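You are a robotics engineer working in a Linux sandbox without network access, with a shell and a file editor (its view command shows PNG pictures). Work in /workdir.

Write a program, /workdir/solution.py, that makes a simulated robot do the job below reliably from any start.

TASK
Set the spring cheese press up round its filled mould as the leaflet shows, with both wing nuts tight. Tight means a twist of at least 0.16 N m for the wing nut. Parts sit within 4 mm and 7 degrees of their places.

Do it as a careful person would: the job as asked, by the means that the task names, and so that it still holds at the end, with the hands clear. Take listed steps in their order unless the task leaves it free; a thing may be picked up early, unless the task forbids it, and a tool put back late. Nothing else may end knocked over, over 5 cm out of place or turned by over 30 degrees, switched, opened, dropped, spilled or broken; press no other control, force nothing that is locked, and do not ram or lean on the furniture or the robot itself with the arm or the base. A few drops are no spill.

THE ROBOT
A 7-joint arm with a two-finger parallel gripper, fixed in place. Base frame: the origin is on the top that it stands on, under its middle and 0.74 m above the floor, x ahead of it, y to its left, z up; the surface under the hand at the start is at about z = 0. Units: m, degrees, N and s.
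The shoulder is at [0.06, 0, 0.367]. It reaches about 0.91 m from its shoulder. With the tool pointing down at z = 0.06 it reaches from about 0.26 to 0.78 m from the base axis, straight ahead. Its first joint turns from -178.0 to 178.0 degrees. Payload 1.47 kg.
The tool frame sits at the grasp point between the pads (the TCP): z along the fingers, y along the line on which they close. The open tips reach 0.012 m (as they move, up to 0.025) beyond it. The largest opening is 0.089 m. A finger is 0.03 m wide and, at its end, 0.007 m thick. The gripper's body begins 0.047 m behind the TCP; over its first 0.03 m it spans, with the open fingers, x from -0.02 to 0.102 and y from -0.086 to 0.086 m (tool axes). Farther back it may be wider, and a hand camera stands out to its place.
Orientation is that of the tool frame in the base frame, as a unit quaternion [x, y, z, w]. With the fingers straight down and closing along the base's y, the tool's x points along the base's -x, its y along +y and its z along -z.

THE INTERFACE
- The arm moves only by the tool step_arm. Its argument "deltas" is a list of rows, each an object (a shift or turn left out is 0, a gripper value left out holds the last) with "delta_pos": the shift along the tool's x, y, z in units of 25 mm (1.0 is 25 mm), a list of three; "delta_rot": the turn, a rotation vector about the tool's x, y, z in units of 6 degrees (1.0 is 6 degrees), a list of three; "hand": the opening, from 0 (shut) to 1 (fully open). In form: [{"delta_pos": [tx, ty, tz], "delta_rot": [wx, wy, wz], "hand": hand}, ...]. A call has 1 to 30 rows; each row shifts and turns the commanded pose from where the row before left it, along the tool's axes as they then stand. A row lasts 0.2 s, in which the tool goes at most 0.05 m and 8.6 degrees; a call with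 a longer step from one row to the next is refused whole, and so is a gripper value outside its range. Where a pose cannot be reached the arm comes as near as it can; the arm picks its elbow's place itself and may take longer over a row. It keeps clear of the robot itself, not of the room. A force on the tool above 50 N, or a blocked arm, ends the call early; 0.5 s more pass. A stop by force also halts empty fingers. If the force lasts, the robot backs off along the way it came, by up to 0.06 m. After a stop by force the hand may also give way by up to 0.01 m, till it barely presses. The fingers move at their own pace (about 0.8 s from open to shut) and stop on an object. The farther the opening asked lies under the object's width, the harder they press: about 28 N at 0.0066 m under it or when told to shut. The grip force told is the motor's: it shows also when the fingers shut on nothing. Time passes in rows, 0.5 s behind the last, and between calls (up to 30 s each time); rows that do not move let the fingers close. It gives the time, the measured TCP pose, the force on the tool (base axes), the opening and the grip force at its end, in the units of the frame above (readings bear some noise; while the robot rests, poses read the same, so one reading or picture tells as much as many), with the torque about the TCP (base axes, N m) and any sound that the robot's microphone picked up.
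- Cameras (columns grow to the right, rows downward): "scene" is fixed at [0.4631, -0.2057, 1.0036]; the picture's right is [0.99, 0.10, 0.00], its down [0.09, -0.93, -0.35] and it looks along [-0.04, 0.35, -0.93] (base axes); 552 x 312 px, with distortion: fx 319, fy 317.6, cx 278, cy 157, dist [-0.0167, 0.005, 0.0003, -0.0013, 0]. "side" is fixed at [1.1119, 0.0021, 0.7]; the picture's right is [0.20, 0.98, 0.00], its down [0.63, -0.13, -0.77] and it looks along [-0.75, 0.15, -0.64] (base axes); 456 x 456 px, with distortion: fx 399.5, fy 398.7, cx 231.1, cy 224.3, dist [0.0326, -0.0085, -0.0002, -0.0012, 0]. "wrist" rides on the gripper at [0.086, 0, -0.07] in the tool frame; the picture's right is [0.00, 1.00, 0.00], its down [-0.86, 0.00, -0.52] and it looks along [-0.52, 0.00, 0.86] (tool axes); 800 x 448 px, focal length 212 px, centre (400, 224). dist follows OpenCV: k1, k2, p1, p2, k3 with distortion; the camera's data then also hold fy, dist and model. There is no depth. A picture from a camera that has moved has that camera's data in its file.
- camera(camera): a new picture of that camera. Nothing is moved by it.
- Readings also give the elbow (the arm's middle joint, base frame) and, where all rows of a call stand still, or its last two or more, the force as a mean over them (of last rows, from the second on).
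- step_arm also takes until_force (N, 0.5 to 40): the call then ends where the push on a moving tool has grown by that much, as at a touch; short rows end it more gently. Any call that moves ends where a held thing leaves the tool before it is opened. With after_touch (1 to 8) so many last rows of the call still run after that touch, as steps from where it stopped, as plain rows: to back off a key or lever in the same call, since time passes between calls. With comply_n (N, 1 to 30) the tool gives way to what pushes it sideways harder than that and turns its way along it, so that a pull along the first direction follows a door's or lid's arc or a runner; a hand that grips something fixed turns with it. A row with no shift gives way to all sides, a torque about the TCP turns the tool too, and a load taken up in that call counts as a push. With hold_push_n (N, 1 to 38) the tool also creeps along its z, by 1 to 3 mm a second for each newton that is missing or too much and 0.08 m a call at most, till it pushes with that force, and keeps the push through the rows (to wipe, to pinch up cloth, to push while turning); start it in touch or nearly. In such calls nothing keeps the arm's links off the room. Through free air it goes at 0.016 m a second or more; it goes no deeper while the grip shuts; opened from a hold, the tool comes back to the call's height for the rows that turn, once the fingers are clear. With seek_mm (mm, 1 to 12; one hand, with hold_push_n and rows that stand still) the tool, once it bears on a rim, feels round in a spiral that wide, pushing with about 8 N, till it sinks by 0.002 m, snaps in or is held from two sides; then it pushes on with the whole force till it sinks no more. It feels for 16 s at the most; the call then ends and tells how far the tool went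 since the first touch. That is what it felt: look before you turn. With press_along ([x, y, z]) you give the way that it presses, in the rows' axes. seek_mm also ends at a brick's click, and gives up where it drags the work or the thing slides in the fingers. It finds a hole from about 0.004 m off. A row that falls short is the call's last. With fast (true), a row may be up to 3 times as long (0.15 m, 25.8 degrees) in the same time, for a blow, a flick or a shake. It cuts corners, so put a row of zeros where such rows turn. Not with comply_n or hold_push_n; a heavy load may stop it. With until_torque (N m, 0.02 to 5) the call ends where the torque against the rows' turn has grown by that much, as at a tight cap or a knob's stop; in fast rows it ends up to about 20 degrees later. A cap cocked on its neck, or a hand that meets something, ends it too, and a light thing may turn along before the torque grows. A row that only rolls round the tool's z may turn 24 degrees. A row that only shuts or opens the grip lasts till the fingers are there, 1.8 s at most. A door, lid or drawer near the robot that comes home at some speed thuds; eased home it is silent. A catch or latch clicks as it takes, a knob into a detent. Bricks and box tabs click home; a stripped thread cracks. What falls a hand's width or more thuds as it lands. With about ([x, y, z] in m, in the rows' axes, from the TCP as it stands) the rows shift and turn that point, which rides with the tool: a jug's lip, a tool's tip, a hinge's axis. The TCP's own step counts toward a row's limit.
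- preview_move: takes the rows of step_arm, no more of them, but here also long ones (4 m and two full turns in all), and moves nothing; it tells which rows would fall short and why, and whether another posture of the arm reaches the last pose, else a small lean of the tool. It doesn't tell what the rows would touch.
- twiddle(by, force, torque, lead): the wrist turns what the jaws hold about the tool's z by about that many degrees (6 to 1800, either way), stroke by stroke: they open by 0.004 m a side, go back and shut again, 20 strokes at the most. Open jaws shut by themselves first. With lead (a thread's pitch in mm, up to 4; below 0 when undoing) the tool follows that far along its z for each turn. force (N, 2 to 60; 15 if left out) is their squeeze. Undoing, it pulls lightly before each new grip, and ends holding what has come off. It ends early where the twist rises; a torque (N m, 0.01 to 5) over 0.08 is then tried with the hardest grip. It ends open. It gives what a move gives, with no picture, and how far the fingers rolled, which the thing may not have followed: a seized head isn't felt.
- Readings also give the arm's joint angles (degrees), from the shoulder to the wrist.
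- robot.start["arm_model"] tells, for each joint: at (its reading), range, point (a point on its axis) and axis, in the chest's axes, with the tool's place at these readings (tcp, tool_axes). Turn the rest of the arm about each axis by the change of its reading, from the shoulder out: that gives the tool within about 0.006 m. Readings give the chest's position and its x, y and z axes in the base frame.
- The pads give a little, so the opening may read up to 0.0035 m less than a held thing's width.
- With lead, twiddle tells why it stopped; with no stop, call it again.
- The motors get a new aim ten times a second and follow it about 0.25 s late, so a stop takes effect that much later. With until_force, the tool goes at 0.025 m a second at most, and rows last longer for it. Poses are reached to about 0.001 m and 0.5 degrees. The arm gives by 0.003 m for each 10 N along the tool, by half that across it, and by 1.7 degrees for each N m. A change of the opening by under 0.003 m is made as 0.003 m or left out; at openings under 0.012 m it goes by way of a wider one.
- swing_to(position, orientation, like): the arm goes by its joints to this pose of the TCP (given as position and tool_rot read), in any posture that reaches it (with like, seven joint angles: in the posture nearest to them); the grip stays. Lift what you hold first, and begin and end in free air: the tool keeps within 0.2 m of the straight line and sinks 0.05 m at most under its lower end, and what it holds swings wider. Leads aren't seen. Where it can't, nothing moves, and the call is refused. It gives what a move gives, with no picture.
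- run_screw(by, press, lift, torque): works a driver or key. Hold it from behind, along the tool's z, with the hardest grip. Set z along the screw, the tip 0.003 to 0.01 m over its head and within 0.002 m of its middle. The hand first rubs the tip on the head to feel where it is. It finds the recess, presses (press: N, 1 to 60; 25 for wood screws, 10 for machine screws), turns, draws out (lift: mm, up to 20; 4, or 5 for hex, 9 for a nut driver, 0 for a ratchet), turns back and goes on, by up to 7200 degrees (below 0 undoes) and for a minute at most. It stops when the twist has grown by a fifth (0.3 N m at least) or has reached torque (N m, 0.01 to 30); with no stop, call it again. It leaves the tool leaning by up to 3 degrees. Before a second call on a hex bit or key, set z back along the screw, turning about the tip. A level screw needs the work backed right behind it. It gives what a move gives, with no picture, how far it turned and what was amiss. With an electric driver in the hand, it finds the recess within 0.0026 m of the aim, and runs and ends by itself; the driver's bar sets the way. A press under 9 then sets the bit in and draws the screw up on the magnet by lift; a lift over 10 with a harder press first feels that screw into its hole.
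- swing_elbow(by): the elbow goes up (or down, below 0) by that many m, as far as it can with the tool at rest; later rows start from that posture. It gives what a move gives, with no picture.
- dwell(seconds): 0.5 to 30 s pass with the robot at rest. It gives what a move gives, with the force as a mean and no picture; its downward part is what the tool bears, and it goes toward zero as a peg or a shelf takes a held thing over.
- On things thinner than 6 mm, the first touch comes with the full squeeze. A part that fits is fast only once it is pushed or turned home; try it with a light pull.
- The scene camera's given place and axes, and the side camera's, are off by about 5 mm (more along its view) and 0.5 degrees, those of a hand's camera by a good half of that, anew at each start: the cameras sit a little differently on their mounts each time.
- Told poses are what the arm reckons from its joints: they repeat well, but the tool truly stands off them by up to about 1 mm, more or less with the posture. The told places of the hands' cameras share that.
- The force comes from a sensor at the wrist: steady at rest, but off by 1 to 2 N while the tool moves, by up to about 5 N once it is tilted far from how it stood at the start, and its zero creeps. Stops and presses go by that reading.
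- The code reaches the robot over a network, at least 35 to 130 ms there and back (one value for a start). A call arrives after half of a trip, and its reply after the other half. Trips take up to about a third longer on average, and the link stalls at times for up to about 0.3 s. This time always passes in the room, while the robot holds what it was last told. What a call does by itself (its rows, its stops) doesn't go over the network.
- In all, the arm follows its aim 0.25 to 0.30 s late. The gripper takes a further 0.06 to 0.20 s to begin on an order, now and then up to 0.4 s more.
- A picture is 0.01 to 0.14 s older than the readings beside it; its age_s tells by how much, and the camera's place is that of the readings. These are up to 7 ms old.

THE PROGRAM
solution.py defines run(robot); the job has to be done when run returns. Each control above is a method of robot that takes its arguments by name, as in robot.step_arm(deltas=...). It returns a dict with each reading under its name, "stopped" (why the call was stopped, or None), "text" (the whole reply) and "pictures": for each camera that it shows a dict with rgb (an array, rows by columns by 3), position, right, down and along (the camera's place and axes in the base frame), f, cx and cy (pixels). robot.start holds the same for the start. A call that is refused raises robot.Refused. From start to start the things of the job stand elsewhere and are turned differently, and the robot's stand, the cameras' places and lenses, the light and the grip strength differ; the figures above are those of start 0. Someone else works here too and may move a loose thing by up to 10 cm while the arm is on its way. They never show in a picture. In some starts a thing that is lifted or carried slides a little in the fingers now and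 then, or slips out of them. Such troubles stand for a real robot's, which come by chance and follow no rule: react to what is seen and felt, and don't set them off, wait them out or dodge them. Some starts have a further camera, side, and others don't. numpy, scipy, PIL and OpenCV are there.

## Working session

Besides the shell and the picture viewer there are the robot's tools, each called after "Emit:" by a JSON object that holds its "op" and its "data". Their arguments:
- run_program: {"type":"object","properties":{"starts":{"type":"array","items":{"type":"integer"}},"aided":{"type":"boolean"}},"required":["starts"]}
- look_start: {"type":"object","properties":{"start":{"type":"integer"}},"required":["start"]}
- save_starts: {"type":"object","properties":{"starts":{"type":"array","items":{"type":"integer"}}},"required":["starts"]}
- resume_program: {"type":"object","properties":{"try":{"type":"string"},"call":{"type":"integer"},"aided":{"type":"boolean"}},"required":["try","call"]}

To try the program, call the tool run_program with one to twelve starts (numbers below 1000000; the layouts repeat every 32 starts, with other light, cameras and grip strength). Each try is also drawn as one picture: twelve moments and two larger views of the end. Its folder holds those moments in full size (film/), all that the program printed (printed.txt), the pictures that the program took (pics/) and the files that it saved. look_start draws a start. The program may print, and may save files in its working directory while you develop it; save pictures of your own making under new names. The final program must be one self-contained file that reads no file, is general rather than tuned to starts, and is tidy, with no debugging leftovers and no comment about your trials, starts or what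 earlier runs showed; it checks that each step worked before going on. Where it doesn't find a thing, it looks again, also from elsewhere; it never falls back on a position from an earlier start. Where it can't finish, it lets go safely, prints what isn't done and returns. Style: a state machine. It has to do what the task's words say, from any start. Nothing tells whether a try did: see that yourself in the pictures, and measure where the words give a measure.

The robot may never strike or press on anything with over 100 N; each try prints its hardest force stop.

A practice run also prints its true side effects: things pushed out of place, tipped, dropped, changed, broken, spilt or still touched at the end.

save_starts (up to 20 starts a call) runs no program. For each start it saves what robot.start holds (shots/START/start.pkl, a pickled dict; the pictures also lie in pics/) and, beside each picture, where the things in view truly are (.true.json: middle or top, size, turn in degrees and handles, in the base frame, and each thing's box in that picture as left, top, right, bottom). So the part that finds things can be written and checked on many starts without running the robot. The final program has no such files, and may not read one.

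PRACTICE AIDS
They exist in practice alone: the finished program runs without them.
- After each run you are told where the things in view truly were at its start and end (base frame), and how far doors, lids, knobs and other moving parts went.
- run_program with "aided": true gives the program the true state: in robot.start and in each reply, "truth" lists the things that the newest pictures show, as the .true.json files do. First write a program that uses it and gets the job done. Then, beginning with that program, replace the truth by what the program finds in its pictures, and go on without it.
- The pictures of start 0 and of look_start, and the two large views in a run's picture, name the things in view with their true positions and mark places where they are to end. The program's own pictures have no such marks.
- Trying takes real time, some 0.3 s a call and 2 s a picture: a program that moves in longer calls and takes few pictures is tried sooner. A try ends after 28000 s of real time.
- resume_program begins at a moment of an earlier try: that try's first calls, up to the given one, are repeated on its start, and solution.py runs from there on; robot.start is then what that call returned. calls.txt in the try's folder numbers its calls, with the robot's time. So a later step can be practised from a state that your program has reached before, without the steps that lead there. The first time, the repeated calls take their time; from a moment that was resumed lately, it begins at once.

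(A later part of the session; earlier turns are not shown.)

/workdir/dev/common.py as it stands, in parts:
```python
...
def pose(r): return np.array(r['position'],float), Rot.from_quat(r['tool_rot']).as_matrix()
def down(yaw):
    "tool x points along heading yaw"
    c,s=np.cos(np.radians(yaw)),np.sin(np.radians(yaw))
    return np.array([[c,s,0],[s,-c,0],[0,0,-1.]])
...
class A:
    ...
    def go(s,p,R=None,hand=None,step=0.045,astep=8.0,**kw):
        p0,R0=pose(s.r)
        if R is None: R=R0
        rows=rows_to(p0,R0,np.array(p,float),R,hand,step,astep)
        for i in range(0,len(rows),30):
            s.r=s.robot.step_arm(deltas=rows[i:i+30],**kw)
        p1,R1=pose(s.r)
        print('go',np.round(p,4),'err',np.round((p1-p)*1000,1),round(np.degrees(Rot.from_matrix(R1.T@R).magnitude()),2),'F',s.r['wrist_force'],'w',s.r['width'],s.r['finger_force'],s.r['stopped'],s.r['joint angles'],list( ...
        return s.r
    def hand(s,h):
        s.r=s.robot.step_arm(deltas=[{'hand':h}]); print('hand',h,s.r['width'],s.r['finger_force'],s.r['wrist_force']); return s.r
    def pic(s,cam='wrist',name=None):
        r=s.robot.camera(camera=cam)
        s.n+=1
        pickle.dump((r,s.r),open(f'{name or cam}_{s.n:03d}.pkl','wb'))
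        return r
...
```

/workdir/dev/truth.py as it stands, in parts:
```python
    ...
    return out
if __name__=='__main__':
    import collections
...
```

View /workdir/dev/v.png

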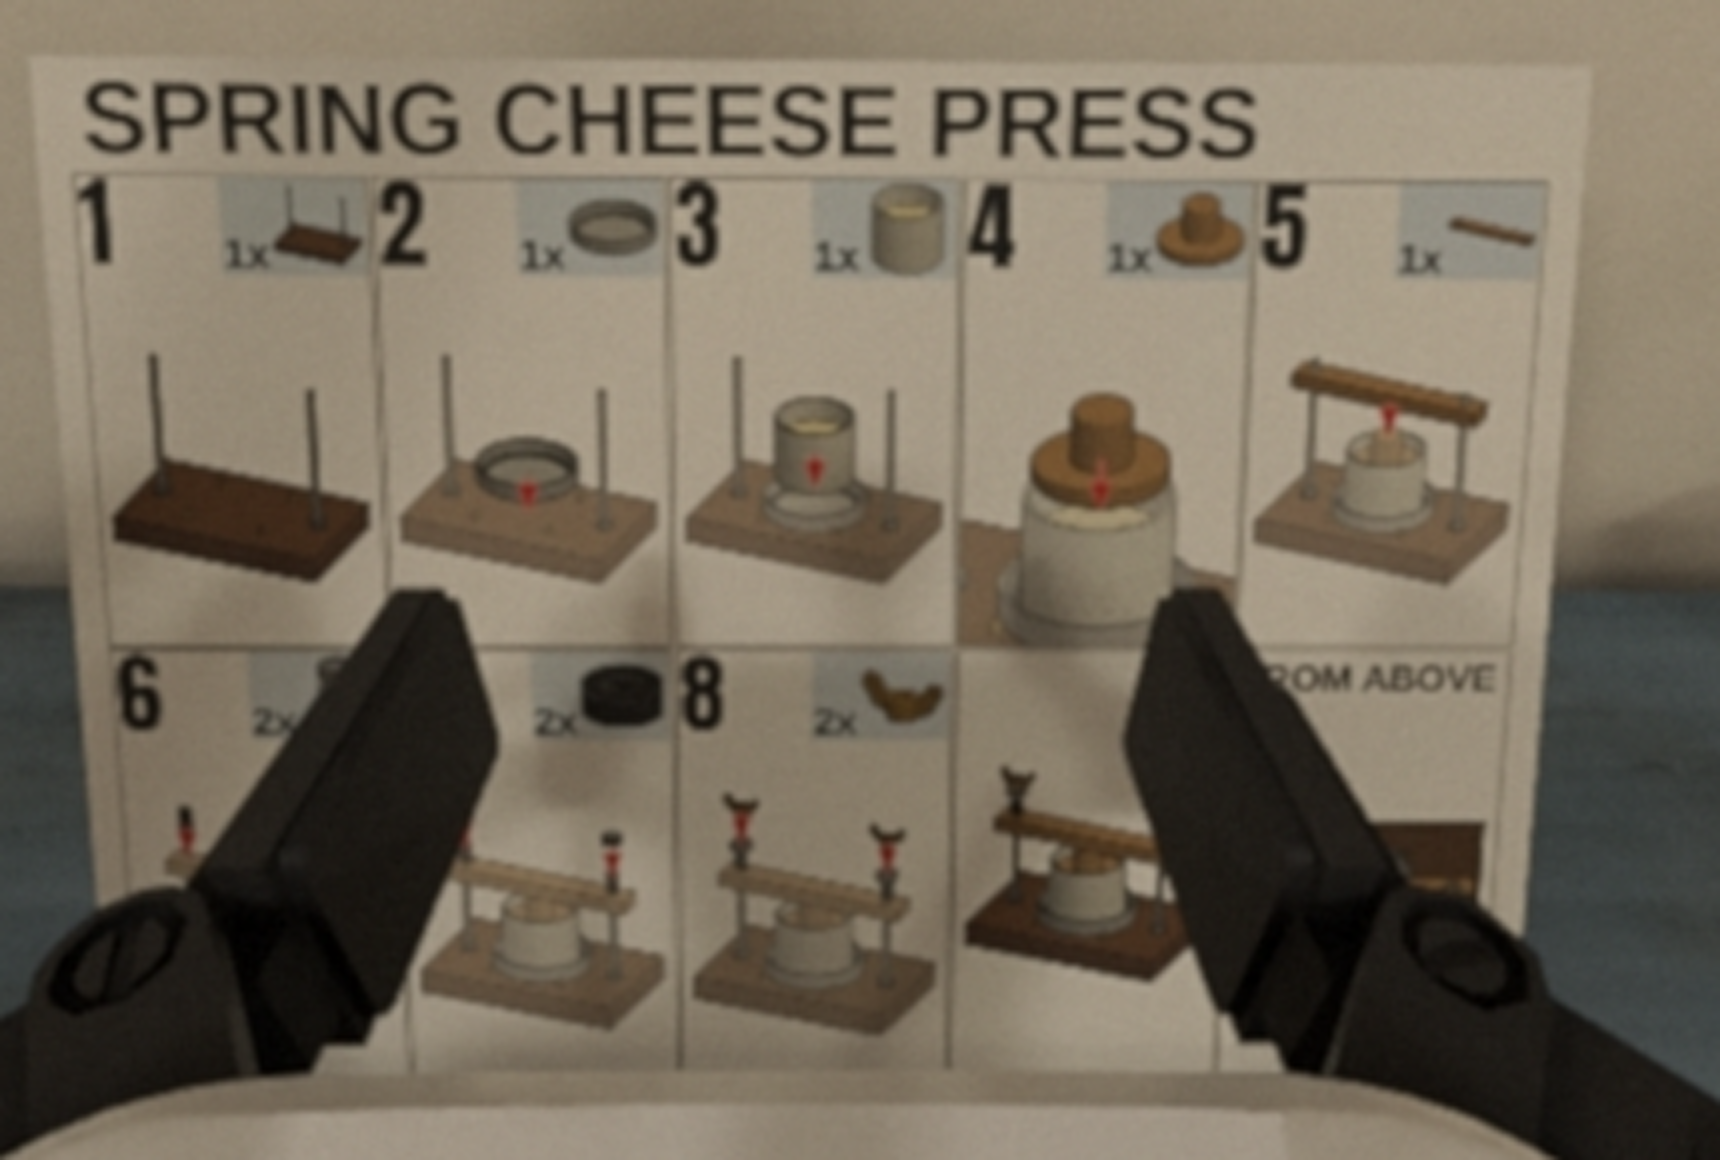

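```bash
cd /workdir; cat > dev/kin.py <<'E'
import pickle, numpy as np
from scipy.spatial.transform import Rotation as Rot
np.set_printoptions(precision=4,suppress=True,linewidth=200)
for s in (0,1,9,12,29,31):
    d=pickle.load(open(f'/workdir/shots/{s}/start.pkl','rb'))
    m=d['arm_model']
    P=np.array(m['point']);A=np.array(m['axis']);q=np.array(m['at']);t=np.array(m['tcp']);T=np.array(m['tool_axes']).T
    # unwind to zero
    for i in range(6,-1,-1):
        R=Rot.from_rotvec(-np.radians(q[i])*A[i]/np.linalg.norm(A[i])).as_matrix()
        for j in range(i+1,7):
            P[j]=P[i]+R@(P[j]-P[i]);A[j]=R@A[j]
        t=P[i]+R@(t-P[i]);T=R@T
    print(s,d['chest position'],m['range']);print(np.hstack([P,A]));print(t,T.round(3).tolist())
E
python3 dev/kin.py
cat dev/common.py > solution.py; cat >> solution.py <<'E'
def run(robot):
    a=A(robot)
    T=robot.start['truth']
    a.go([0.3,0.2,0.33],down(120))
    a.go([0.4,0.1,0.33],down(30))
    a.pic(name='high')
    for t in T:
        if 'leaflet' in t['name']: continue
        c=np.array(t['centre']); top=t['foot_top_z'][1]
        head=np.degrees(np.arctan2(c[1],c[0]-0.06))
        if t['name'] in('press base',): 
            a.go([c[0],c[1],0.30],down(head)); a.pic(name='base')
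            a.go([c[0],c[1],0.22],down(2)); a.pic(name='base')
            a.go([c[0],c[1]-0.09,0.22],down(2)); a.pic(name='base')
            a.go([c[0],c[1]-0.09,0.30],down(2))
            continue
        if t['name']=='drip dish': c[:2]+=0.05*np.array([np.cos(np.radians(head)),np.sin(np.radians(head))])
        if t['name']=='cross bar': head=t['yaw']
        if t['name']=='wing nut': head=t['yaw']
        if t['name']=='press spring': head=0
        p0,_=pose(a.r)
        a.go([p0[0],p0[1],0.26]); a.go([c[0],c[1],0.26],down(head))
        a.go([c[0],c[1],top+0.07]); a.pic(name=t['name'].split()[-1])
        a.go([c[0],c[1],top+0.02]); a.pic(name=t['name'].split()[-1])
    p0,_=pose(a.r)
    a.go([p0[0],p0[1],0.26])
    for h in (0.75,0.5,0.25,0.0):
        a.hand(h); a.pic(name='fing')
E
```

```text
0 [0.0001, -0.0001, 0.3671] [[-175.0, 175.0], [-116.0, 118.0], [-175.0, 175.0], [-3.0, 181.0], [-175.0, 175.0], [-95.0, 178.0], [-175.0, 175.0]]
[[ 0.06    0.      0.      0.      0.      1.    ]
 [ 0.06    0.      0.      0.0001  1.      0.    ]
 [ 0.06    0.      0.293  -0.0001  0.      1.    ]
 [ 0.1125  0.      0.2931  0.0002  1.      0.    ]
 [ 0.035   0.      0.6356 -0.0001  0.      1.    ]
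 [ 0.035   0.      0.6356  0.0001  1.     -0.    ]
 [-0.0411 -0.      0.7326 -0.0001 -0.      1.    ]]
[-0.0411 -0.0001  0.8824] [[-1.0, -0.0, -0.0], [0.0, -1.0, -0.0], [-0.0, -0.0, 1.0]]
1 [-0.0002, -0.0002, 0.3671] [[-175.0, 175.0], [-116.0, 118.0], [-175.0, 175.0], [-3.0, 181.0], [-175.0, 175.0], [-95.0, 178.0], [-175.0, 175.0]]
[[ 0.06    0.      0.      0.      0.      1.    ]
 [ 0.06    0.      0.     -0.      1.      0.    ]
 [ 0.06   -0.      0.2931  0.     -0.      1.    ]
 [ 0.1125  0.      0.293  -0.      1.      0.    ]
 [ 0.035  -0.      0.6355  0.     -0.      1.0001]
 [ 0.035  -0.      0.6355  0.0001  1.      0.    ]
 [-0.041  -0.0001  0.7326  0.0001  0.      1.    ]]
[-0.041  -0.0001  0.8824] [[-1.0, -0.0, 0.0], [0.0, -1.0, 0.0], [0.0, 0.0, 1.0]]
9 [-0.0001, 0.0, 0.3671] [[-175.0, 175.0], [-116.0, 118.0], [-175.0, 175.0], [-3.0, 181.0], [-175.0, 175.0], [-95.0, 178.0], [-175.0, 175.0]]
[[ 0.06    0.      0.      0.      0.      1.    ]
 [ 0.06    0.      0.      0.      1.      0.    ]
 [ 0.0601 -0.      0.293   0.     -0.      1.    ]
 [ 0.1126  0.      0.293  -0.      1.     -0.    ]
 [ 0.0351  0.      0.6355 -0.0001  0.      1.    ]
 [ 0.0351  0.      0.6355  0.      1.     -0.0001]
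 [-0.0409  0.      0.7324 -0.0001  0.0001  1.    ]]
[-0.0409 -0.      0.8822] [[-1.0, 0.0, -0.0], [-0.0, -1.0, 0.0], [-0.0, 0.0, 1.0]]
12 [0.0, -0.0, 0.3669] [[-175.0, 175.0], [-116.0, 118.0], [-175.0, 175.0], [-3.0, 181.0], [-175.0, 175.0], [-95.0, 178.0], [-175.0, 175.0]]
[[ 0.06    0.      0.      0.      0.      1.    ]
 [ 0.06    0.      0.     -0.0001  1.      0.    ]
 [ 0.06    0.      0.293   0.0001 -0.0001  1.    ]
 [ 0.1125  0.      0.2931 -0.0001  1.      0.    ]
 [ 0.035  -0.      0.6355  0.      0.      1.    ]
 [ 0.035  -0.      0.6355 -0.      1.      0.    ]
 [-0.0409 -0.0001  0.7325  0.0001 -0.      1.    ]]
[-0.041  -0.0001  0.8823] [[-1.0, 0.0, 0.0], [-0.0, -1.0, -0.0], [0.0, -0.0, 1.0]]
29 [-0.0, 0.0001, 0.3671] [[-175.0, 175.0], [-116.0, 118.0], [-175.0, 175.0], [-3.0, 181.0], [-175.0, 175.0], [-95.0, 178.0], [-175.0, 175.0]]
[[ 0.06    0.      0.      0.      0.      1.    ]
 [ 0.06    0.      0.     -0.      1.      0.    ]
 [ 0.06   -0.      0.293   0.     -0.      1.    ]
 [ 0.1125 -0.      0.293  -0.      1.0001  0.    ]
 [ 0.035   0.      0.6355  0.     -0.      1.    ]
 [ 0.035   0.      0.6355 -0.      1.0001  0.    ]
 [-0.041   0.      0.7326  0.0001 -0.0001  1.    ]]
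[-0.0409  0.0001  0.8824] [[-1.0, 0.0, 0.0], [-0.0, -1.0, -0.0], [0.0, -0.0, 1.0]]
31 [0.0002, -0.0002, 0.3671] [[-175.0, 175.0], [-116.0, 118.0], [-175.0, 175.0], [-3.0, 181.0], [-175.0, 175.0], [-95.0, 178.0], [-175.0, 175.0]]
[[ 0.06    0.      0.      0.      0.      1.    ]
 [ 0.06    0.      0.      0.0001  1.      0.    ]
 [ 0.06   -0.      0.293  -0.0001 -0.      1.    ]
 [ 0.1124 -0.      0.293   0.      1.      0.0001]
 [ 0.0349 -0.      0.6356 -0.0001 -0.0001  1.    ]
 [ 0.0349 -0.      0.6356  0.      1.      0.0001]
 [-0.0411 -0.0001  0.7325 -0.0001 -0.0001  1.    ]]
[-0.0411 -0.0002  0.8823] [[-1.0, 0.0, -0.0], [-0.0, -1.0, -0.0], [-0.0, -0.0, 1.0]]
```

Emit:
{"op": "run_program", "data": {"starts": [0], "aided": true}}

```text
start 0: the program ran to its end; ended at 87 s after 79 calls; force stops 0; side effects: none; picture: runs/005_start0/film.png
truly, at the start (base frame, m): press base middle [0.367, 0.312, 0.096], turned -88.0 degrees; drip dish middle [0.193, 0.119, 0.01], turned 16.0 degrees; filled cheese mould middle [0.135, 0.369, 0.036], turned -176.0 degrees; cheese follower middle [0.628, 0.33, 0.022], turned 28.0 degrees; cross bar middle [0.399, 0.145, 0.009], turned 6.0 degrees; press spring middle [0.579, 0.409, 0.014], turned 105.0 degrees; thrust collar middle [0.469, 0.046, 0.005], turned -141.0 degrees; press spring middle [0.493, 0.198, 0.014], turned -140.0 degrees; thrust collar middle [0.698, 0.19, 0.005], turned -28.0 degrees; wing nut middle [0.567, 0.064, 0.008], turned -16.0 degrees; wing nut middle [0.499, 0.351, 0.008], turned 73.0 degrees; cheese press leaflet middle [0.431, 0.562, 0.133], turned 0.0 degrees
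truly, at the end (base frame, m): press base middle [0.367, 0.312, 0.096], turned -88.0 degrees; drip dish middle [0.193, 0.119, 0.01], turned 16.0 degrees; filled cheese mould middle [0.135, 0.369, 0.036], turned -176.0 degrees; cheese follower middle [0.655, 0.25, 0.022], turned 27.0 degrees; cross bar middle [0.399, 0.145, 0.009], turned 6.0 degrees; press spring middle [0.579, 0.409, 0.014], turned 105.0 degrees; thrust collar middle [0.469, 0.046, 0.005], turned -141.0 degrees; press spring middle [0.493, 0.198, 0.014], turned -140.0 degrees; thrust collar middle [0.698, 0.19, 0.005], turned -28.0 degrees; wing nut middle [0.567, 0.064, 0.008], turned -16.0 degrees; wing nut middle [0.499, 0.351, 0.008], turned 73.0 degrees; cheese press leaflet middle [0.431, 0.562, 0.133], turned 0.0 degrees
  0.2 -0.6] 0.11 F [0.0, 0.1, -0.7] w 0.0889 0.1 None [12.4, 30.0, -4.3, 138.3, 9.0, 12.1, -6.7] []
go [0.4697 0.0462 0.26  ] err [-1.5  0.   0.6] 0.28 F [-0.1, 0.0, -0.7] w 0.0889 0.0 None [16.5, -6.3, -9.8, 135.5, -1.7, 50.7, 1.2] []
go [0.493 0.198 0.26 ] err [1.  0.1 0.1] 0.28 F [0.3, 0.2, -0.2] w 0.0889 0.1 None [24.6, 5.9, -0.1, 121.4, 0.2, 52.8, 24.5] []
go [0.493 0.198 0.098] err [ 0.3 -0.5  0.5] 0.11 F [0.7, 0.6, -0.5] w 0.0889 0.1 None [24.2, 24.8, 0.3, 127.0, 0.2, 28.3, 24.3] []
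go [0.493 0.198 0.048] err [ 0.3  0.4 -0.1] 0.11 F [0.2, 0.3, -0.3] w 0.0889 0.0 None [24.3, 32.8, 0.3, 125.6, 0.1, 21.6, 24.4] []
go [0.4933 0.1984 0.26  ] err [-1.3  0.2 -0.2] 0.11 F [-0.2, 0.0, -0.3] w 0.0889 0.1 None [23.8, 5.5, 0.7, 121.9, 0.2, 52.5, 24.5] []
go [0.698 0.19  0.26 ] err [ 1.1 -0.6  0.4] 0.27 F [0.2, -0.2, 0.0] w 0.0889 0.0 None [16.1, 44.1, 0.7, 64.0, -0.5, 72.0, 0.4] []
go [0.698 0.19  0.079] err [-0.4 -0.2 -0.9] 0.16 F [0.3, 0.5, -0.6] w 0.0889 0.0 None [17.4, 57.4, -1.2, 71.7, 1.2, 51.1, -0.3] []
go [0.698 0.19  0.029] err [ 0.6 -0.1  0.2] 0.11 F [-0.1, 0.4, -0.2] w 0.0889 0.2 None [17.3, 63.5, -1.0, 69.0, 1.1, 47.6, -0.2] []
go [0.6986 0.1899 0.26  ] err [-0.8 -0.4 -0.3] 0.0 F [-0.1, -0.2, -0.8] w 0.0889 0.0 None [17.1, 43.7, -0.9, 64.9, 0.6, 71.5, 0.0] []
go [0.567 0.064 0.26 ] err [ 0.2 -0.2  0.5] 0.29 F [0.2, 0.2, -0.2] w 0.0889 0.0 None [15.2, 11.8, -8.5, 113.9, 2.1, 54.2, 21.6] []
go [0.567 0.064 0.086] err [1.1 0.2 0.2] 0.29 F [0.0, 0.0, -0.2] w 0.0889 0.1 None [13.3, 31.4, -6.0, 118.6, 6.0, 30.1, 18.9] []
go [0.567 0.064 0.036] err [ 0.1 -0.5 -0.2] 0.11 F [-0.3, -0.1, 0.0] w 0.0889 0.0 None [12.4, 38.7, -4.8, 117.2, 7.0, 24.2, 18.1] []
go [0.5671 0.0635 0.26  ] err [-0.9 -0.7 -0.5] 0.16 F [0.3, 0.4, -0.1] w 0.0889 0.0 None [14.7, 11.6, -8.0, 114.4, 1.9, 53.9, 21.5] []
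go [0.499 0.351 0.26 ] err [0.9 0.3 0.8] 0.18 F [0.0, -0.2, -0.5] w 0.0889 0.1 None [27.2, 21.7, 13.1, 100.3, -5.7, 58.7, -30.7] []
go [0.499 0.351 0.086] err [-0.9  0.2 -0.6] 0.37 F [0.1, 0.0, -0.3] w 0.0889 0.0 None [30.6, 38.7, 8.6, 105.6, -8.7, 36.6, -28.6] []
go [0.499 0.351 0.036] err [0.3 0.7 0.7] 0.16 F [0.5, 0.1, -0.3] w 0.0889 0.0 None [31.3, 45.4, 7.6, 103.8, -9.9, 31.6, -27.9] []
go [0.4993 0.3517 0.26  ] err [-0.4 -0.6  0. ] 0.23 F [-0.3, 0.0, -0.4] w 0.0889 0.1 None [27.8, 21.5, 12.4, 100.6, -5.0, 58.5, -31.1] []
hand 0.75 0.0669 0.0 [-0.4, 0.2, -0.4]
hand 0.5 0.0441 0.0 [-0.3, 0.1, -0.4]
hand 0.25 0.022 0.0 [-0.5, 0.1, -0.5]
hand 0.0 0.0 23.2 [-0.5, 0.2, -0.5]
```

```bash
cd /workdir; cat runs/005_start0/printed.txt | head -50; ls runs/005_start0; cat > dev/show.py <<'E'
import sys,pickle,cv2,numpy as np
def load(f):
    r,s=pickle.load(open(f,'rb')); return list(r['pictures'].values())[0],s,r
if __name__=='__main__':
    out=sys.argv[1]; cols=int(sys.argv[2]); ims=[]
    for f in sys.argv[3:]:
        im=load(f)[0]['rgb'][:,:,::-1].copy() if f.endswith('pkl') else cv2.imread(f)
        if im.shape[:2]!=(448,800): im=cv2.resize(im,(800,448))
        cv2.putText(im,f.split('/')[-1],(5,440),0,0.6,(0,0,255),1); ims.append(im)
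    while len(ims)%cols: ims.append(ims[0]*0)
    cv2.imwrite(out,np.vstack([np.hstack(ims[i:i+cols]) for i in range(0,len(ims),cols)]))
E
cd runs/005_start0; python3 ../../dev/show.py ../../dev/v.png 2 high* base* dish*;  python3 ../../dev/show.py ../../dev/v2.png 2 mould* foll* bar*; python3 ../../dev/show.py ../../dev/v3.png 2 fing*
```

```text
go [0.3  0.2  0.33] err [ 0.1 -0.7 -0.6] 0.47 F [0.0, 0.0, -0.1] w 0.0889 0.0 None [42.5, -31.9, -2.5, 145.7, -1.3, 65.7, -79.0] []
go [0.4  0.1  0.33] err [0.2 0.2 0.1] 0.38 F [-0.1, 0.2, -0.2] w 0.0889 0.0 None [17.1, -22.0, -0.5, 138.1, -0.3, 64.4, -13.4] []
go [0.367 0.312 0.3  ] err [ 0.3 -0.2 -0.1] 0.42 F [0.3, 0.2, -0.3] w 0.0889 0.1 None [29.1, -4.5, 16.2, 126.5, 1.0, 57.8, -0.8] []
go [0.367 0.312 0.22 ] err [-0.6  0.4 -0.2] 0.49 F [-0.6, 0.1, -0.2] w 0.0889 0.1 None [28.5, 3.0, 17.0, 132.8, -0.7, 44.4, 43.9] []
go [0.367 0.222 0.22 ] err [-0.2  1.2  0.6] 0.44 F [0.1, -0.1, 0.0] w 0.0889 0.1 None [23.9, -8.2, 12.2, 144.9, 2.3, 42.8, 32.6] []
go [0.367 0.222 0.3  ] err [-0.5 -0.4  0. ] 0.39 F [0.1, 0.3, 0.3] w 0.0889 0.1 None [23.9, -16.1, 11.4, 137.8, 3.5, 58.0, 30.8] []
go [0.3665 0.2216 0.26  ] err [0.2 0.6 0.2] 0.47 F [-0.1, 0.4, -0.3] w 0.0889 0.1 None [23.7, -12.3, 12.1, 141.3, 3.0, 51.2, 31.3] []
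go [0.2303 0.1523 0.26  ] err [ 0.  -0.1 -1. ] 0.37 F [0.2, 0.4, -0.4] w 0.0889 0.1 None [37.7, -49.3, 4.4, 167.3, 3.6, 61.7, -3.2] []
go [0.2303 0.1523 0.09  ] err [ 0.2 -0.4  1. ] 0.52 F [0.1, -0.2, -0.2] w 0.0889 0.0 None [35.8, -5.9, 7.4, 176.7, 3.8, 9.3, -2.3] []
go [0.2303 0.1523 0.04  ] err [ 0.1  0.2 -0.7] 0.23 F [0.2, 0.1, -0.1] w 0.0889 0.0 None [44.4, 15.1, -4.1, 173.4, -6.0, -8.6, 4.6] []
go [0.2304 0.1525 0.26  ] err [-0.9 -0.3 -0.6] 0.32 F [-0.2, 0.0, -0.3] w 0.0889 0.0 None [36.9, -49.7, 5.2, 167.3, 4.4, 62.0, -3.6] []
go [0.135 0.369 0.26 ] err [ 1.6 -0.8  0.6] 0.49 F [-0.2, 0.0, -0.2] w 0.0889 0.0 None [53.8, -13.9, 23.7, 141.9, 7.6, 51.5, -6.3] []
go [0.135 0.369 0.142] err [0.  0.3 0.6] 0.11 F [-0.1, 0.3, -0.2] w 0.0889 0.1 None [52.0, 4.5, 25.9, 147.9, -3.4, 28.5, 2.4] []
go [0.135 0.369 0.092] err [ 0.1 -0.2 -0.8] 0.16 F [0.0, 0.2, -0.4] w 0.0889 0.1 None [54.7, 14.9, 20.9, 147.6, -15.1, 19.4, 10.9] []
go [0.1351 0.3688 0.26  ] err [-0.2  0.5  0.7] 0.34 F [-0.2, -0.2, -0.3] w 0.0889 0.1 None [52.9, -14.0, 24.9, 141.8, 7.7, 51.3, -6.0] []
go [0.628 0.33  0.26 ] err [ 0.5 -0.8 -1.4] 0.46 F [0.2, 0.4, -0.2] w 0.0889 0.0 None [28.3, 41.8, 2.9, 68.3, -1.9, 70.4, 0.9] []
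go [0.628 0.33  0.114] err [ 0.4  0.2 -0.3] 0.21 F [0.0, 0.1, -0.2] w 0.0889 0.1 None [28.3, 52.0, 2.7, 75.3, -2.7, 53.2, 1.4] []
go [0.628 0.33  0.064] err [0.  1.5 0.7] 0.0 F [-0.3, 0.0, -0.1] w 0.0889 0.1 None [29.6, 57.3, 1.0, 74.2, -1.1, 48.7, 0.6] []
go [0.628  0.3315 0.26  ] err [-0.6 -1.3 -0.6] 0.0 F [0.1, 0.3, -1.0] w 0.0889 0.1 None [29.1, 41.5, 1.7, 68.7, -1.2, 70.1, 0.6] []
go [0.399 0.145 0.26 ] err [-1.2  0.5 -1. ] 0.67 F [-0.1, 0.2, -0.2] w 0.0889 0.1 None [25.4, -14.9, -2.1, 144.5, -0.5, 49.8, 17.8] []
go [0.399 0.145 0.088] err [-0.6 -0.7  0.7] 0.43 F [0.1, 0.0, -0.2] w 0.0889 0.0 None [24.6, 13.1, -1.3, 150.1, 1.1, 16.6, 16.4] []
go [0.399 0.145 0.038] err [0.  3.1 3.5] 1.05 F [-4.9, 2.6, 10.6] w 0.0897 1.6 None [22.7, 23.5, 0.9, 148.3, 2.1, 7.5, 15.0] []
go [0.399  0.1481 0.26  ] err [ 1.6  0.  -4.1] 0.93 F [-0.3, -0.2, -0.2] w 0.0889 0.0 None [24.5, -13.7, -1.0, 143.9, -0.2, 49.3, 17.8] []
go [0.579 0.409 0.26 ] err [-0.2 -0.5 -0.3] 0.28 F [-0.1, 0.1, -0.2] w 0.0889 0.0 None [36.7, 42.3, 2.4, 67.4, -1.5, 70.5, 39.0] []
go [0.579 0.409 0.098] err [ 0.2 -0.8 -0.4] 0.11 F [0.0, 0.0, -0.6] w 0.0889 0.1 None [36.7, 54.2, 2.1, 74.1, -2.0, 51.9, 39.3] []
go [0.579 0.409 0.048] err [0.8 0.4 2. ] 0.16 F [0.3, 0.1, 0.0] w 0.0889 0.1 None [36.8, 59.8, 2.0, 72.3, -2.1, 47.9, 39.3] []
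go [0.5798 0.4094 0.26  ] err [-0.7  0.8 -3.5] 0.11 F [0.2, -0.1, -0.8] w 0.0889 0.0 None [36.7, 42.8, 2.5, 66.9, -1.6, 70.4, 39.2] []
go [0.469 0.046 0.26 ] err [ 0.  -0.8  1.3] 0.28 F [-0.2, -0.3, -0.9] w 0.0889 0.1 None [14.4, -6.2, -7.9, 135.2, -1.4, 50.9, 0.8] []
go [0.469 0.046 0.079] err [0.7 0.3 1.4] 0.16 F [0.2, 0.1, 0.3] w 0.0889 0.0 None [14.8, 20.2, -7.3, 140.5, 6.7, 19.6, -4.9] []
go [0.469 0.046 0.029] err [ 0.7  0.2 -0.6] 0.11 F [0.0, 0.1, -0.7] w 0.0889 0.1 None [12.4, 30.0, -4.3, 138.3, 9.0, 12.1, -6.7] []
go [0.4697 0.0462 0.26  ] err [-1.5  0.   0.6] 0.28 F [-0.1, 0.0, -0.7] w 0.0889 0.0 None [16.5, -6.3, -9.8, 135.5, -1.7, 50.7, 1.2] []
go [0.493 0.198 0.26 ] err [1.  0.1 0.1] 0.28 F [0.3, 0.2, -0.2] w 0.0889 0.1 None [24.6, 5.9, -0.1, 121.4, 0.2, 52.8, 24.5] []
go [0.493 0.198 0.098] err [ 0.3 -0.5  0.5] 0.11 F [0.7, 0.6, -0.5] w 0.0889 0.1 None [24.2, 24.8, 0.3, 127.0, 0.2, 28.3, 24.3] []
go [0.493 0.198 0.048] err [ 0.3  0.4 -0.1] 0.11 F [0.2, 0.3, -0.3] w 0.0889 0.0 None [24.3, 32.8, 0.3, 125.6, 0.1, 21.6, 24.4] []
go [0.4933 0.1984 0.26  ] err [-1.3  0.2 -0.2] 0.11 F [-0.2, 0.0, -0.3] w 0.0889 0.1 None [23.8, 5.5, 0.7, 121.9, 0.2, 52.5, 24.5] []
go [0.698 0.19  0.26 ] err [ 1.1 -0.6  0.4] 0.27 F [0.2, -0.2, 0.0] w 0.0889 0.0 None [16.1, 44.1, 0.7, 64.0, -0.5, 72.0, 0.4] []
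go [0.698 0.19  0.079] err [-0.4 -0.2 -0.9] 0.16 F [0.3, 0.5, -0.6] w 0.0889 0.0 None [17.4, 57.4, -1.2, 71.7, 1.2, 51.1, -0.3] []
go [0.698 0.19  0.029] err [ 0.6 -0.1  0.2] 0.11 F [-0.1, 0.4, -0.2] w 0.0889 0.2 None [17.3, 63.5, -1.0, 69.0, 1.1, 47.6, -0.2] []
go [0.6986 0.1899 0.26  ] err [-0.8 -0.4 -0.3] 0.0 F [-0.1, -0.2, -0.8] w 0.0889 0.0 None [17.1, 43.7, -0.9, 64.9, 0.6, 71.5, 0.0] []
go [0.567 0.064 0.26 ] err [ 0.2 -0.2  0.5] 0.29 F [0.2, 0.2, -0.2] w 0.0889 0.0 None [15.2, 11.8, -8.5, 113.9, 2.1, 54.2, 21.6] []
go [0.567 0.064 0.086] err [1.1 0.2 0.2] 0.29 F [0.0, 0.0, -0.2] w 0.0889 0.1 None [13.3, 31.4, -6.0, 118.6, 6.0, 30.1, 18.9] []
go [0.567 0.064 0.036] err [ 0.1 -0.5 -0.2] 0.11 F [-0.3, -0.1, 0.0] w 0.0889 0.0 None [12.4, 38.7, -4.8, 117.2, 7.0, 24.2, 18.1] []
go [0.5671 0.0635 0.26  ] err [-0.9 -0.7 -0.5] 0.16 F [0.3, 0.4, -0.1] w 0.0889 0.0 None [14.7, 11.6, -8.0, 114.4, 1.9, 53.9, 21.5] []
go [0.499 0.351 0.26 ] err [0.9 0.3 0.8] 0.18 F [0.0, -0.2, -0.5] w 0.0889 0.1 None [27.2, 21.7, 13.1, 100.3, -5.7, 58.7, -30.7] []
go [0.499 0.351 0.086] err [-0.9  0.2 -0.6] 0.37 F [0.1, 0.0, -0.3] w 0.0889 0.0 None [30.6, 38.7, 8.6, 105.6, -8.7, 36.6, -28.6] []
go [0.499 0.351 0.036] err [0.3 0.7 0.7] 0.16 F [0.5, 0.1, -0.3] w 0.0889 0.0 None [31.3, 45.4, 7.6, 103.8, -9.9, 31.6, -27.9] []
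go [0.4993 0.3517 0.26  ] err [-0.4 -0.6  0. ] 0.23 F [-0.3, 0.0, -0.4] w 0.0889 0.1 None [27.8, 21.5, 12.4, 100.6, -5.0, 58.5, -31.1] []
hand 0.75 0.0669 0.0 [-0.4, 0.2, -0.4]
hand 0.5 0.0441 0.0 [-0.3, 0.1, -0.4]
hand 0.25 0.022 0.0 [-0.5, 0.1, -0.5]
bar_011.pkl
bar_012.pkl
base_002.pkl
base_003.pkl
base_004.pkl
calls.txt
collar_015.pkl
collar_016.pkl
collar_019.pkl
collar_020.pkl
dish_005.pkl
dish_006.pkl
film
film.png
fing_025.pkl
fing_026.pkl
fing_027.pkl
fing_028.pkl
follower_009.pkl
follower_010.pkl
high_001.pkl
mould_007.pkl
mould_008.pkl
nut_021.pkl
nut_022.pkl
nut_023.pkl
nut_024.pkl
pics
printed.txt
solution.py
spring_013.pkl
spring_014.pkl
spring_017.pkl
spring_018.pkl
```

View /workdir/dev/v.png

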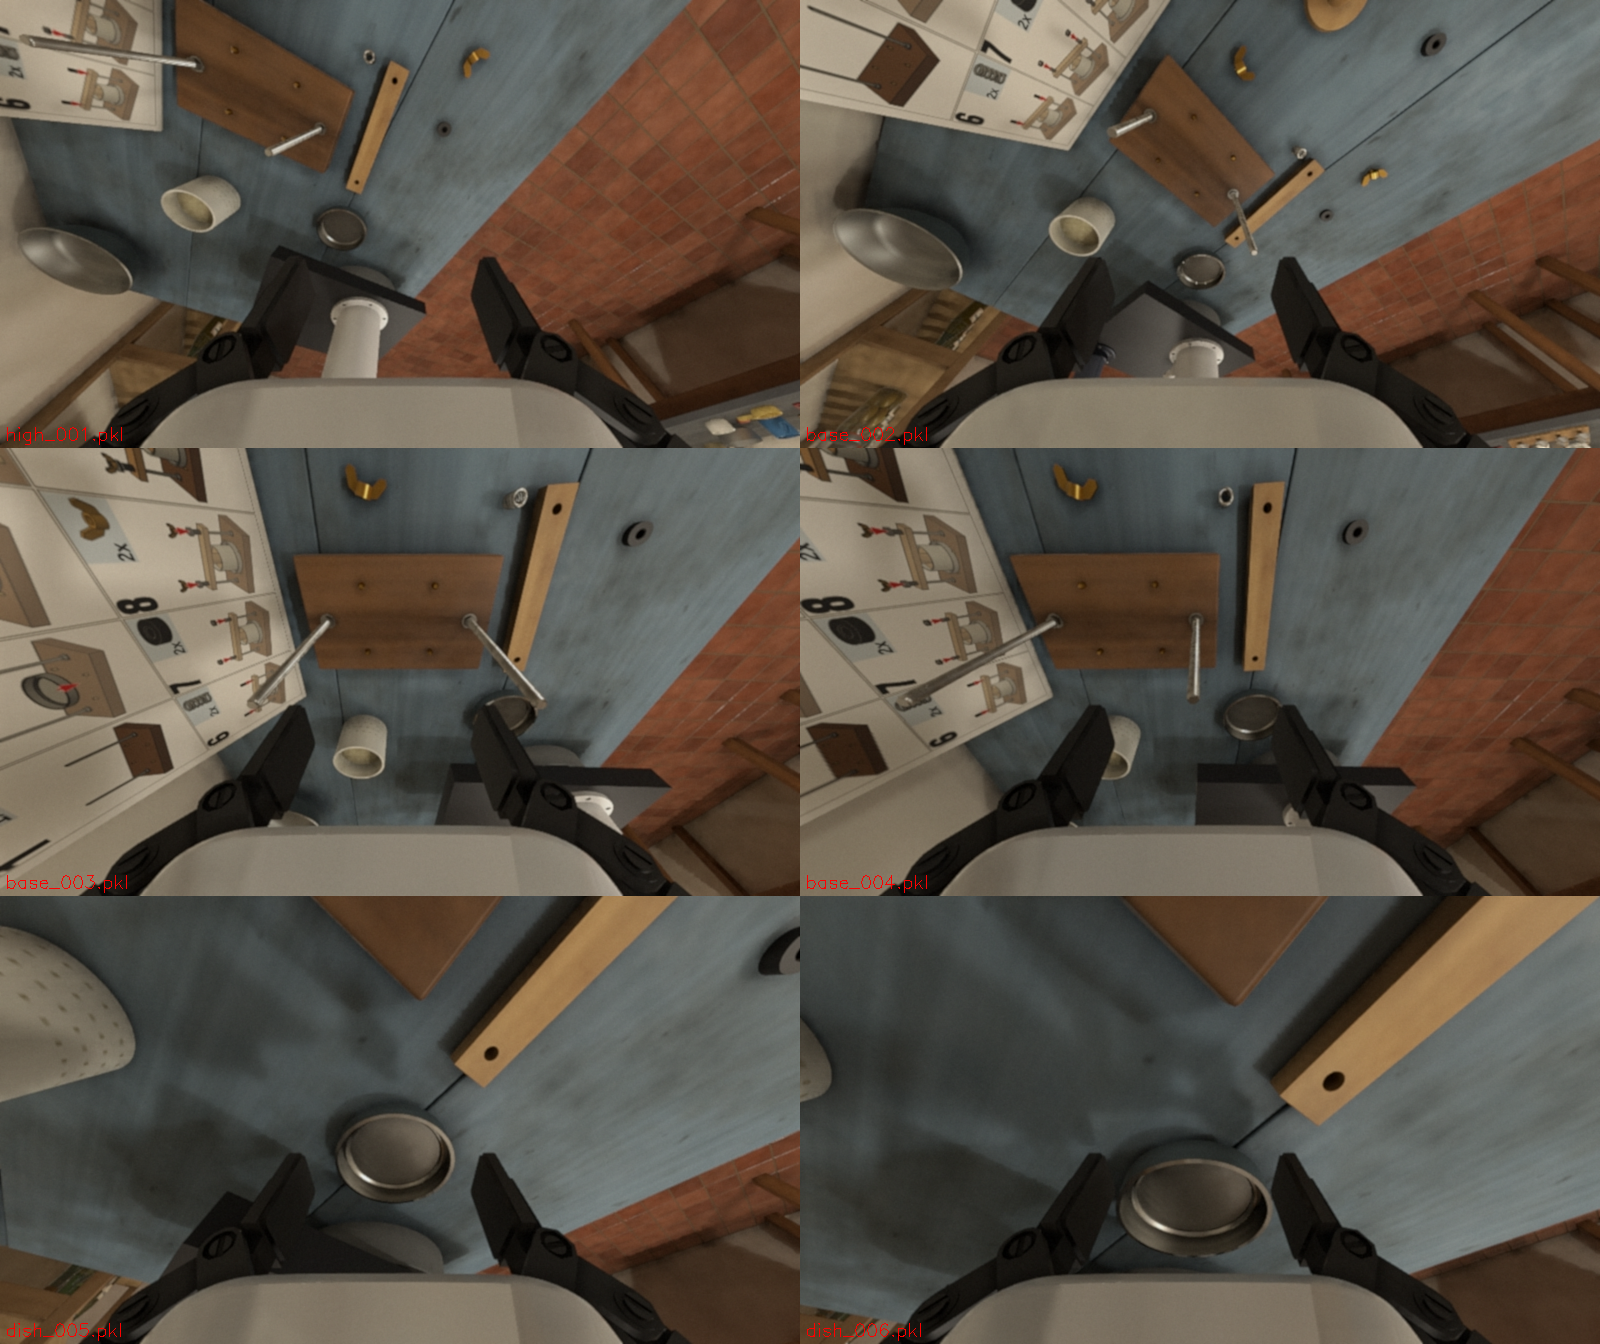

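View /workdir/dev/v2.png

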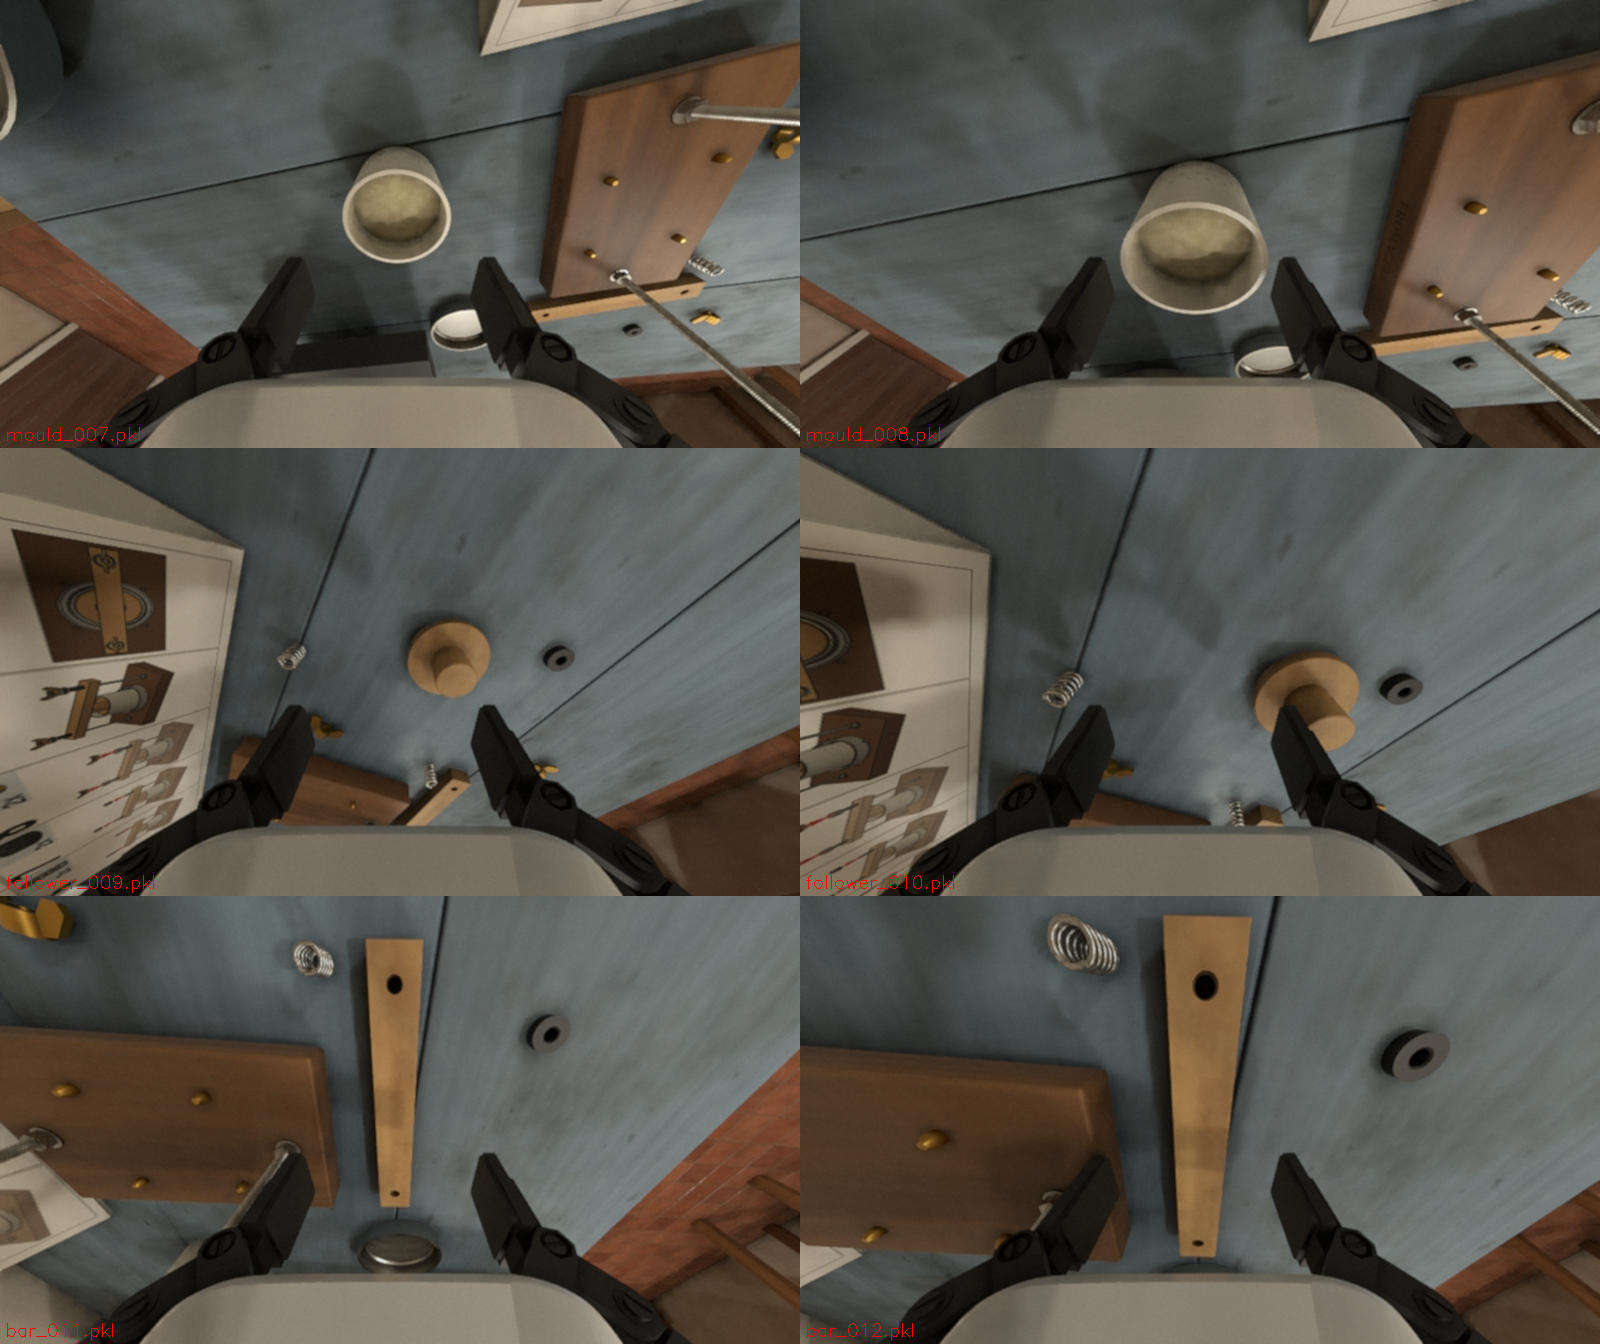

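```bash
cd /workdir; cat > dev/crop.py <<'E'
import sys,cv2,numpy as np
sys.path.insert(0,'/workdir/dev')
from show import load
out=sys.argv[1]; cols=int(sys.argv[2]); x0,y0,x1,y1,k=map(int,sys.argv[3].split(',')); ims=[]
for f in sys.argv[4:]:
    im=load(f)[0]['rgb'][:,:,::-1].copy() if f.endswith('pkl') else cv2.imread(f)
    im=cv2.resize(im[y0:y1,x0:x1],None,fx=k,fy=k,interpolation=cv2.INTER_CUBIC)
    cv2.putText(im,f.split('/')[-1],(5,15),0,0.5,(0,0,255),1); ims.append(im)
while len(ims)%cols: ims.append(ims[0]*0)
cv2.imwrite(out,np.vstack([np.hstack(ims[i:i+cols]) for i in range(0,len(ims),cols)]))
E
cd runs/005_start0; python3 ../../dev/crop.py ../../dev/v.png 3 350,200,450,300,6 spring_014.pkl spring_018.pkl collar_016.pkl collar_020.pkl nut_022.pkl nut_024.pkl
```

```text
(no output)
```

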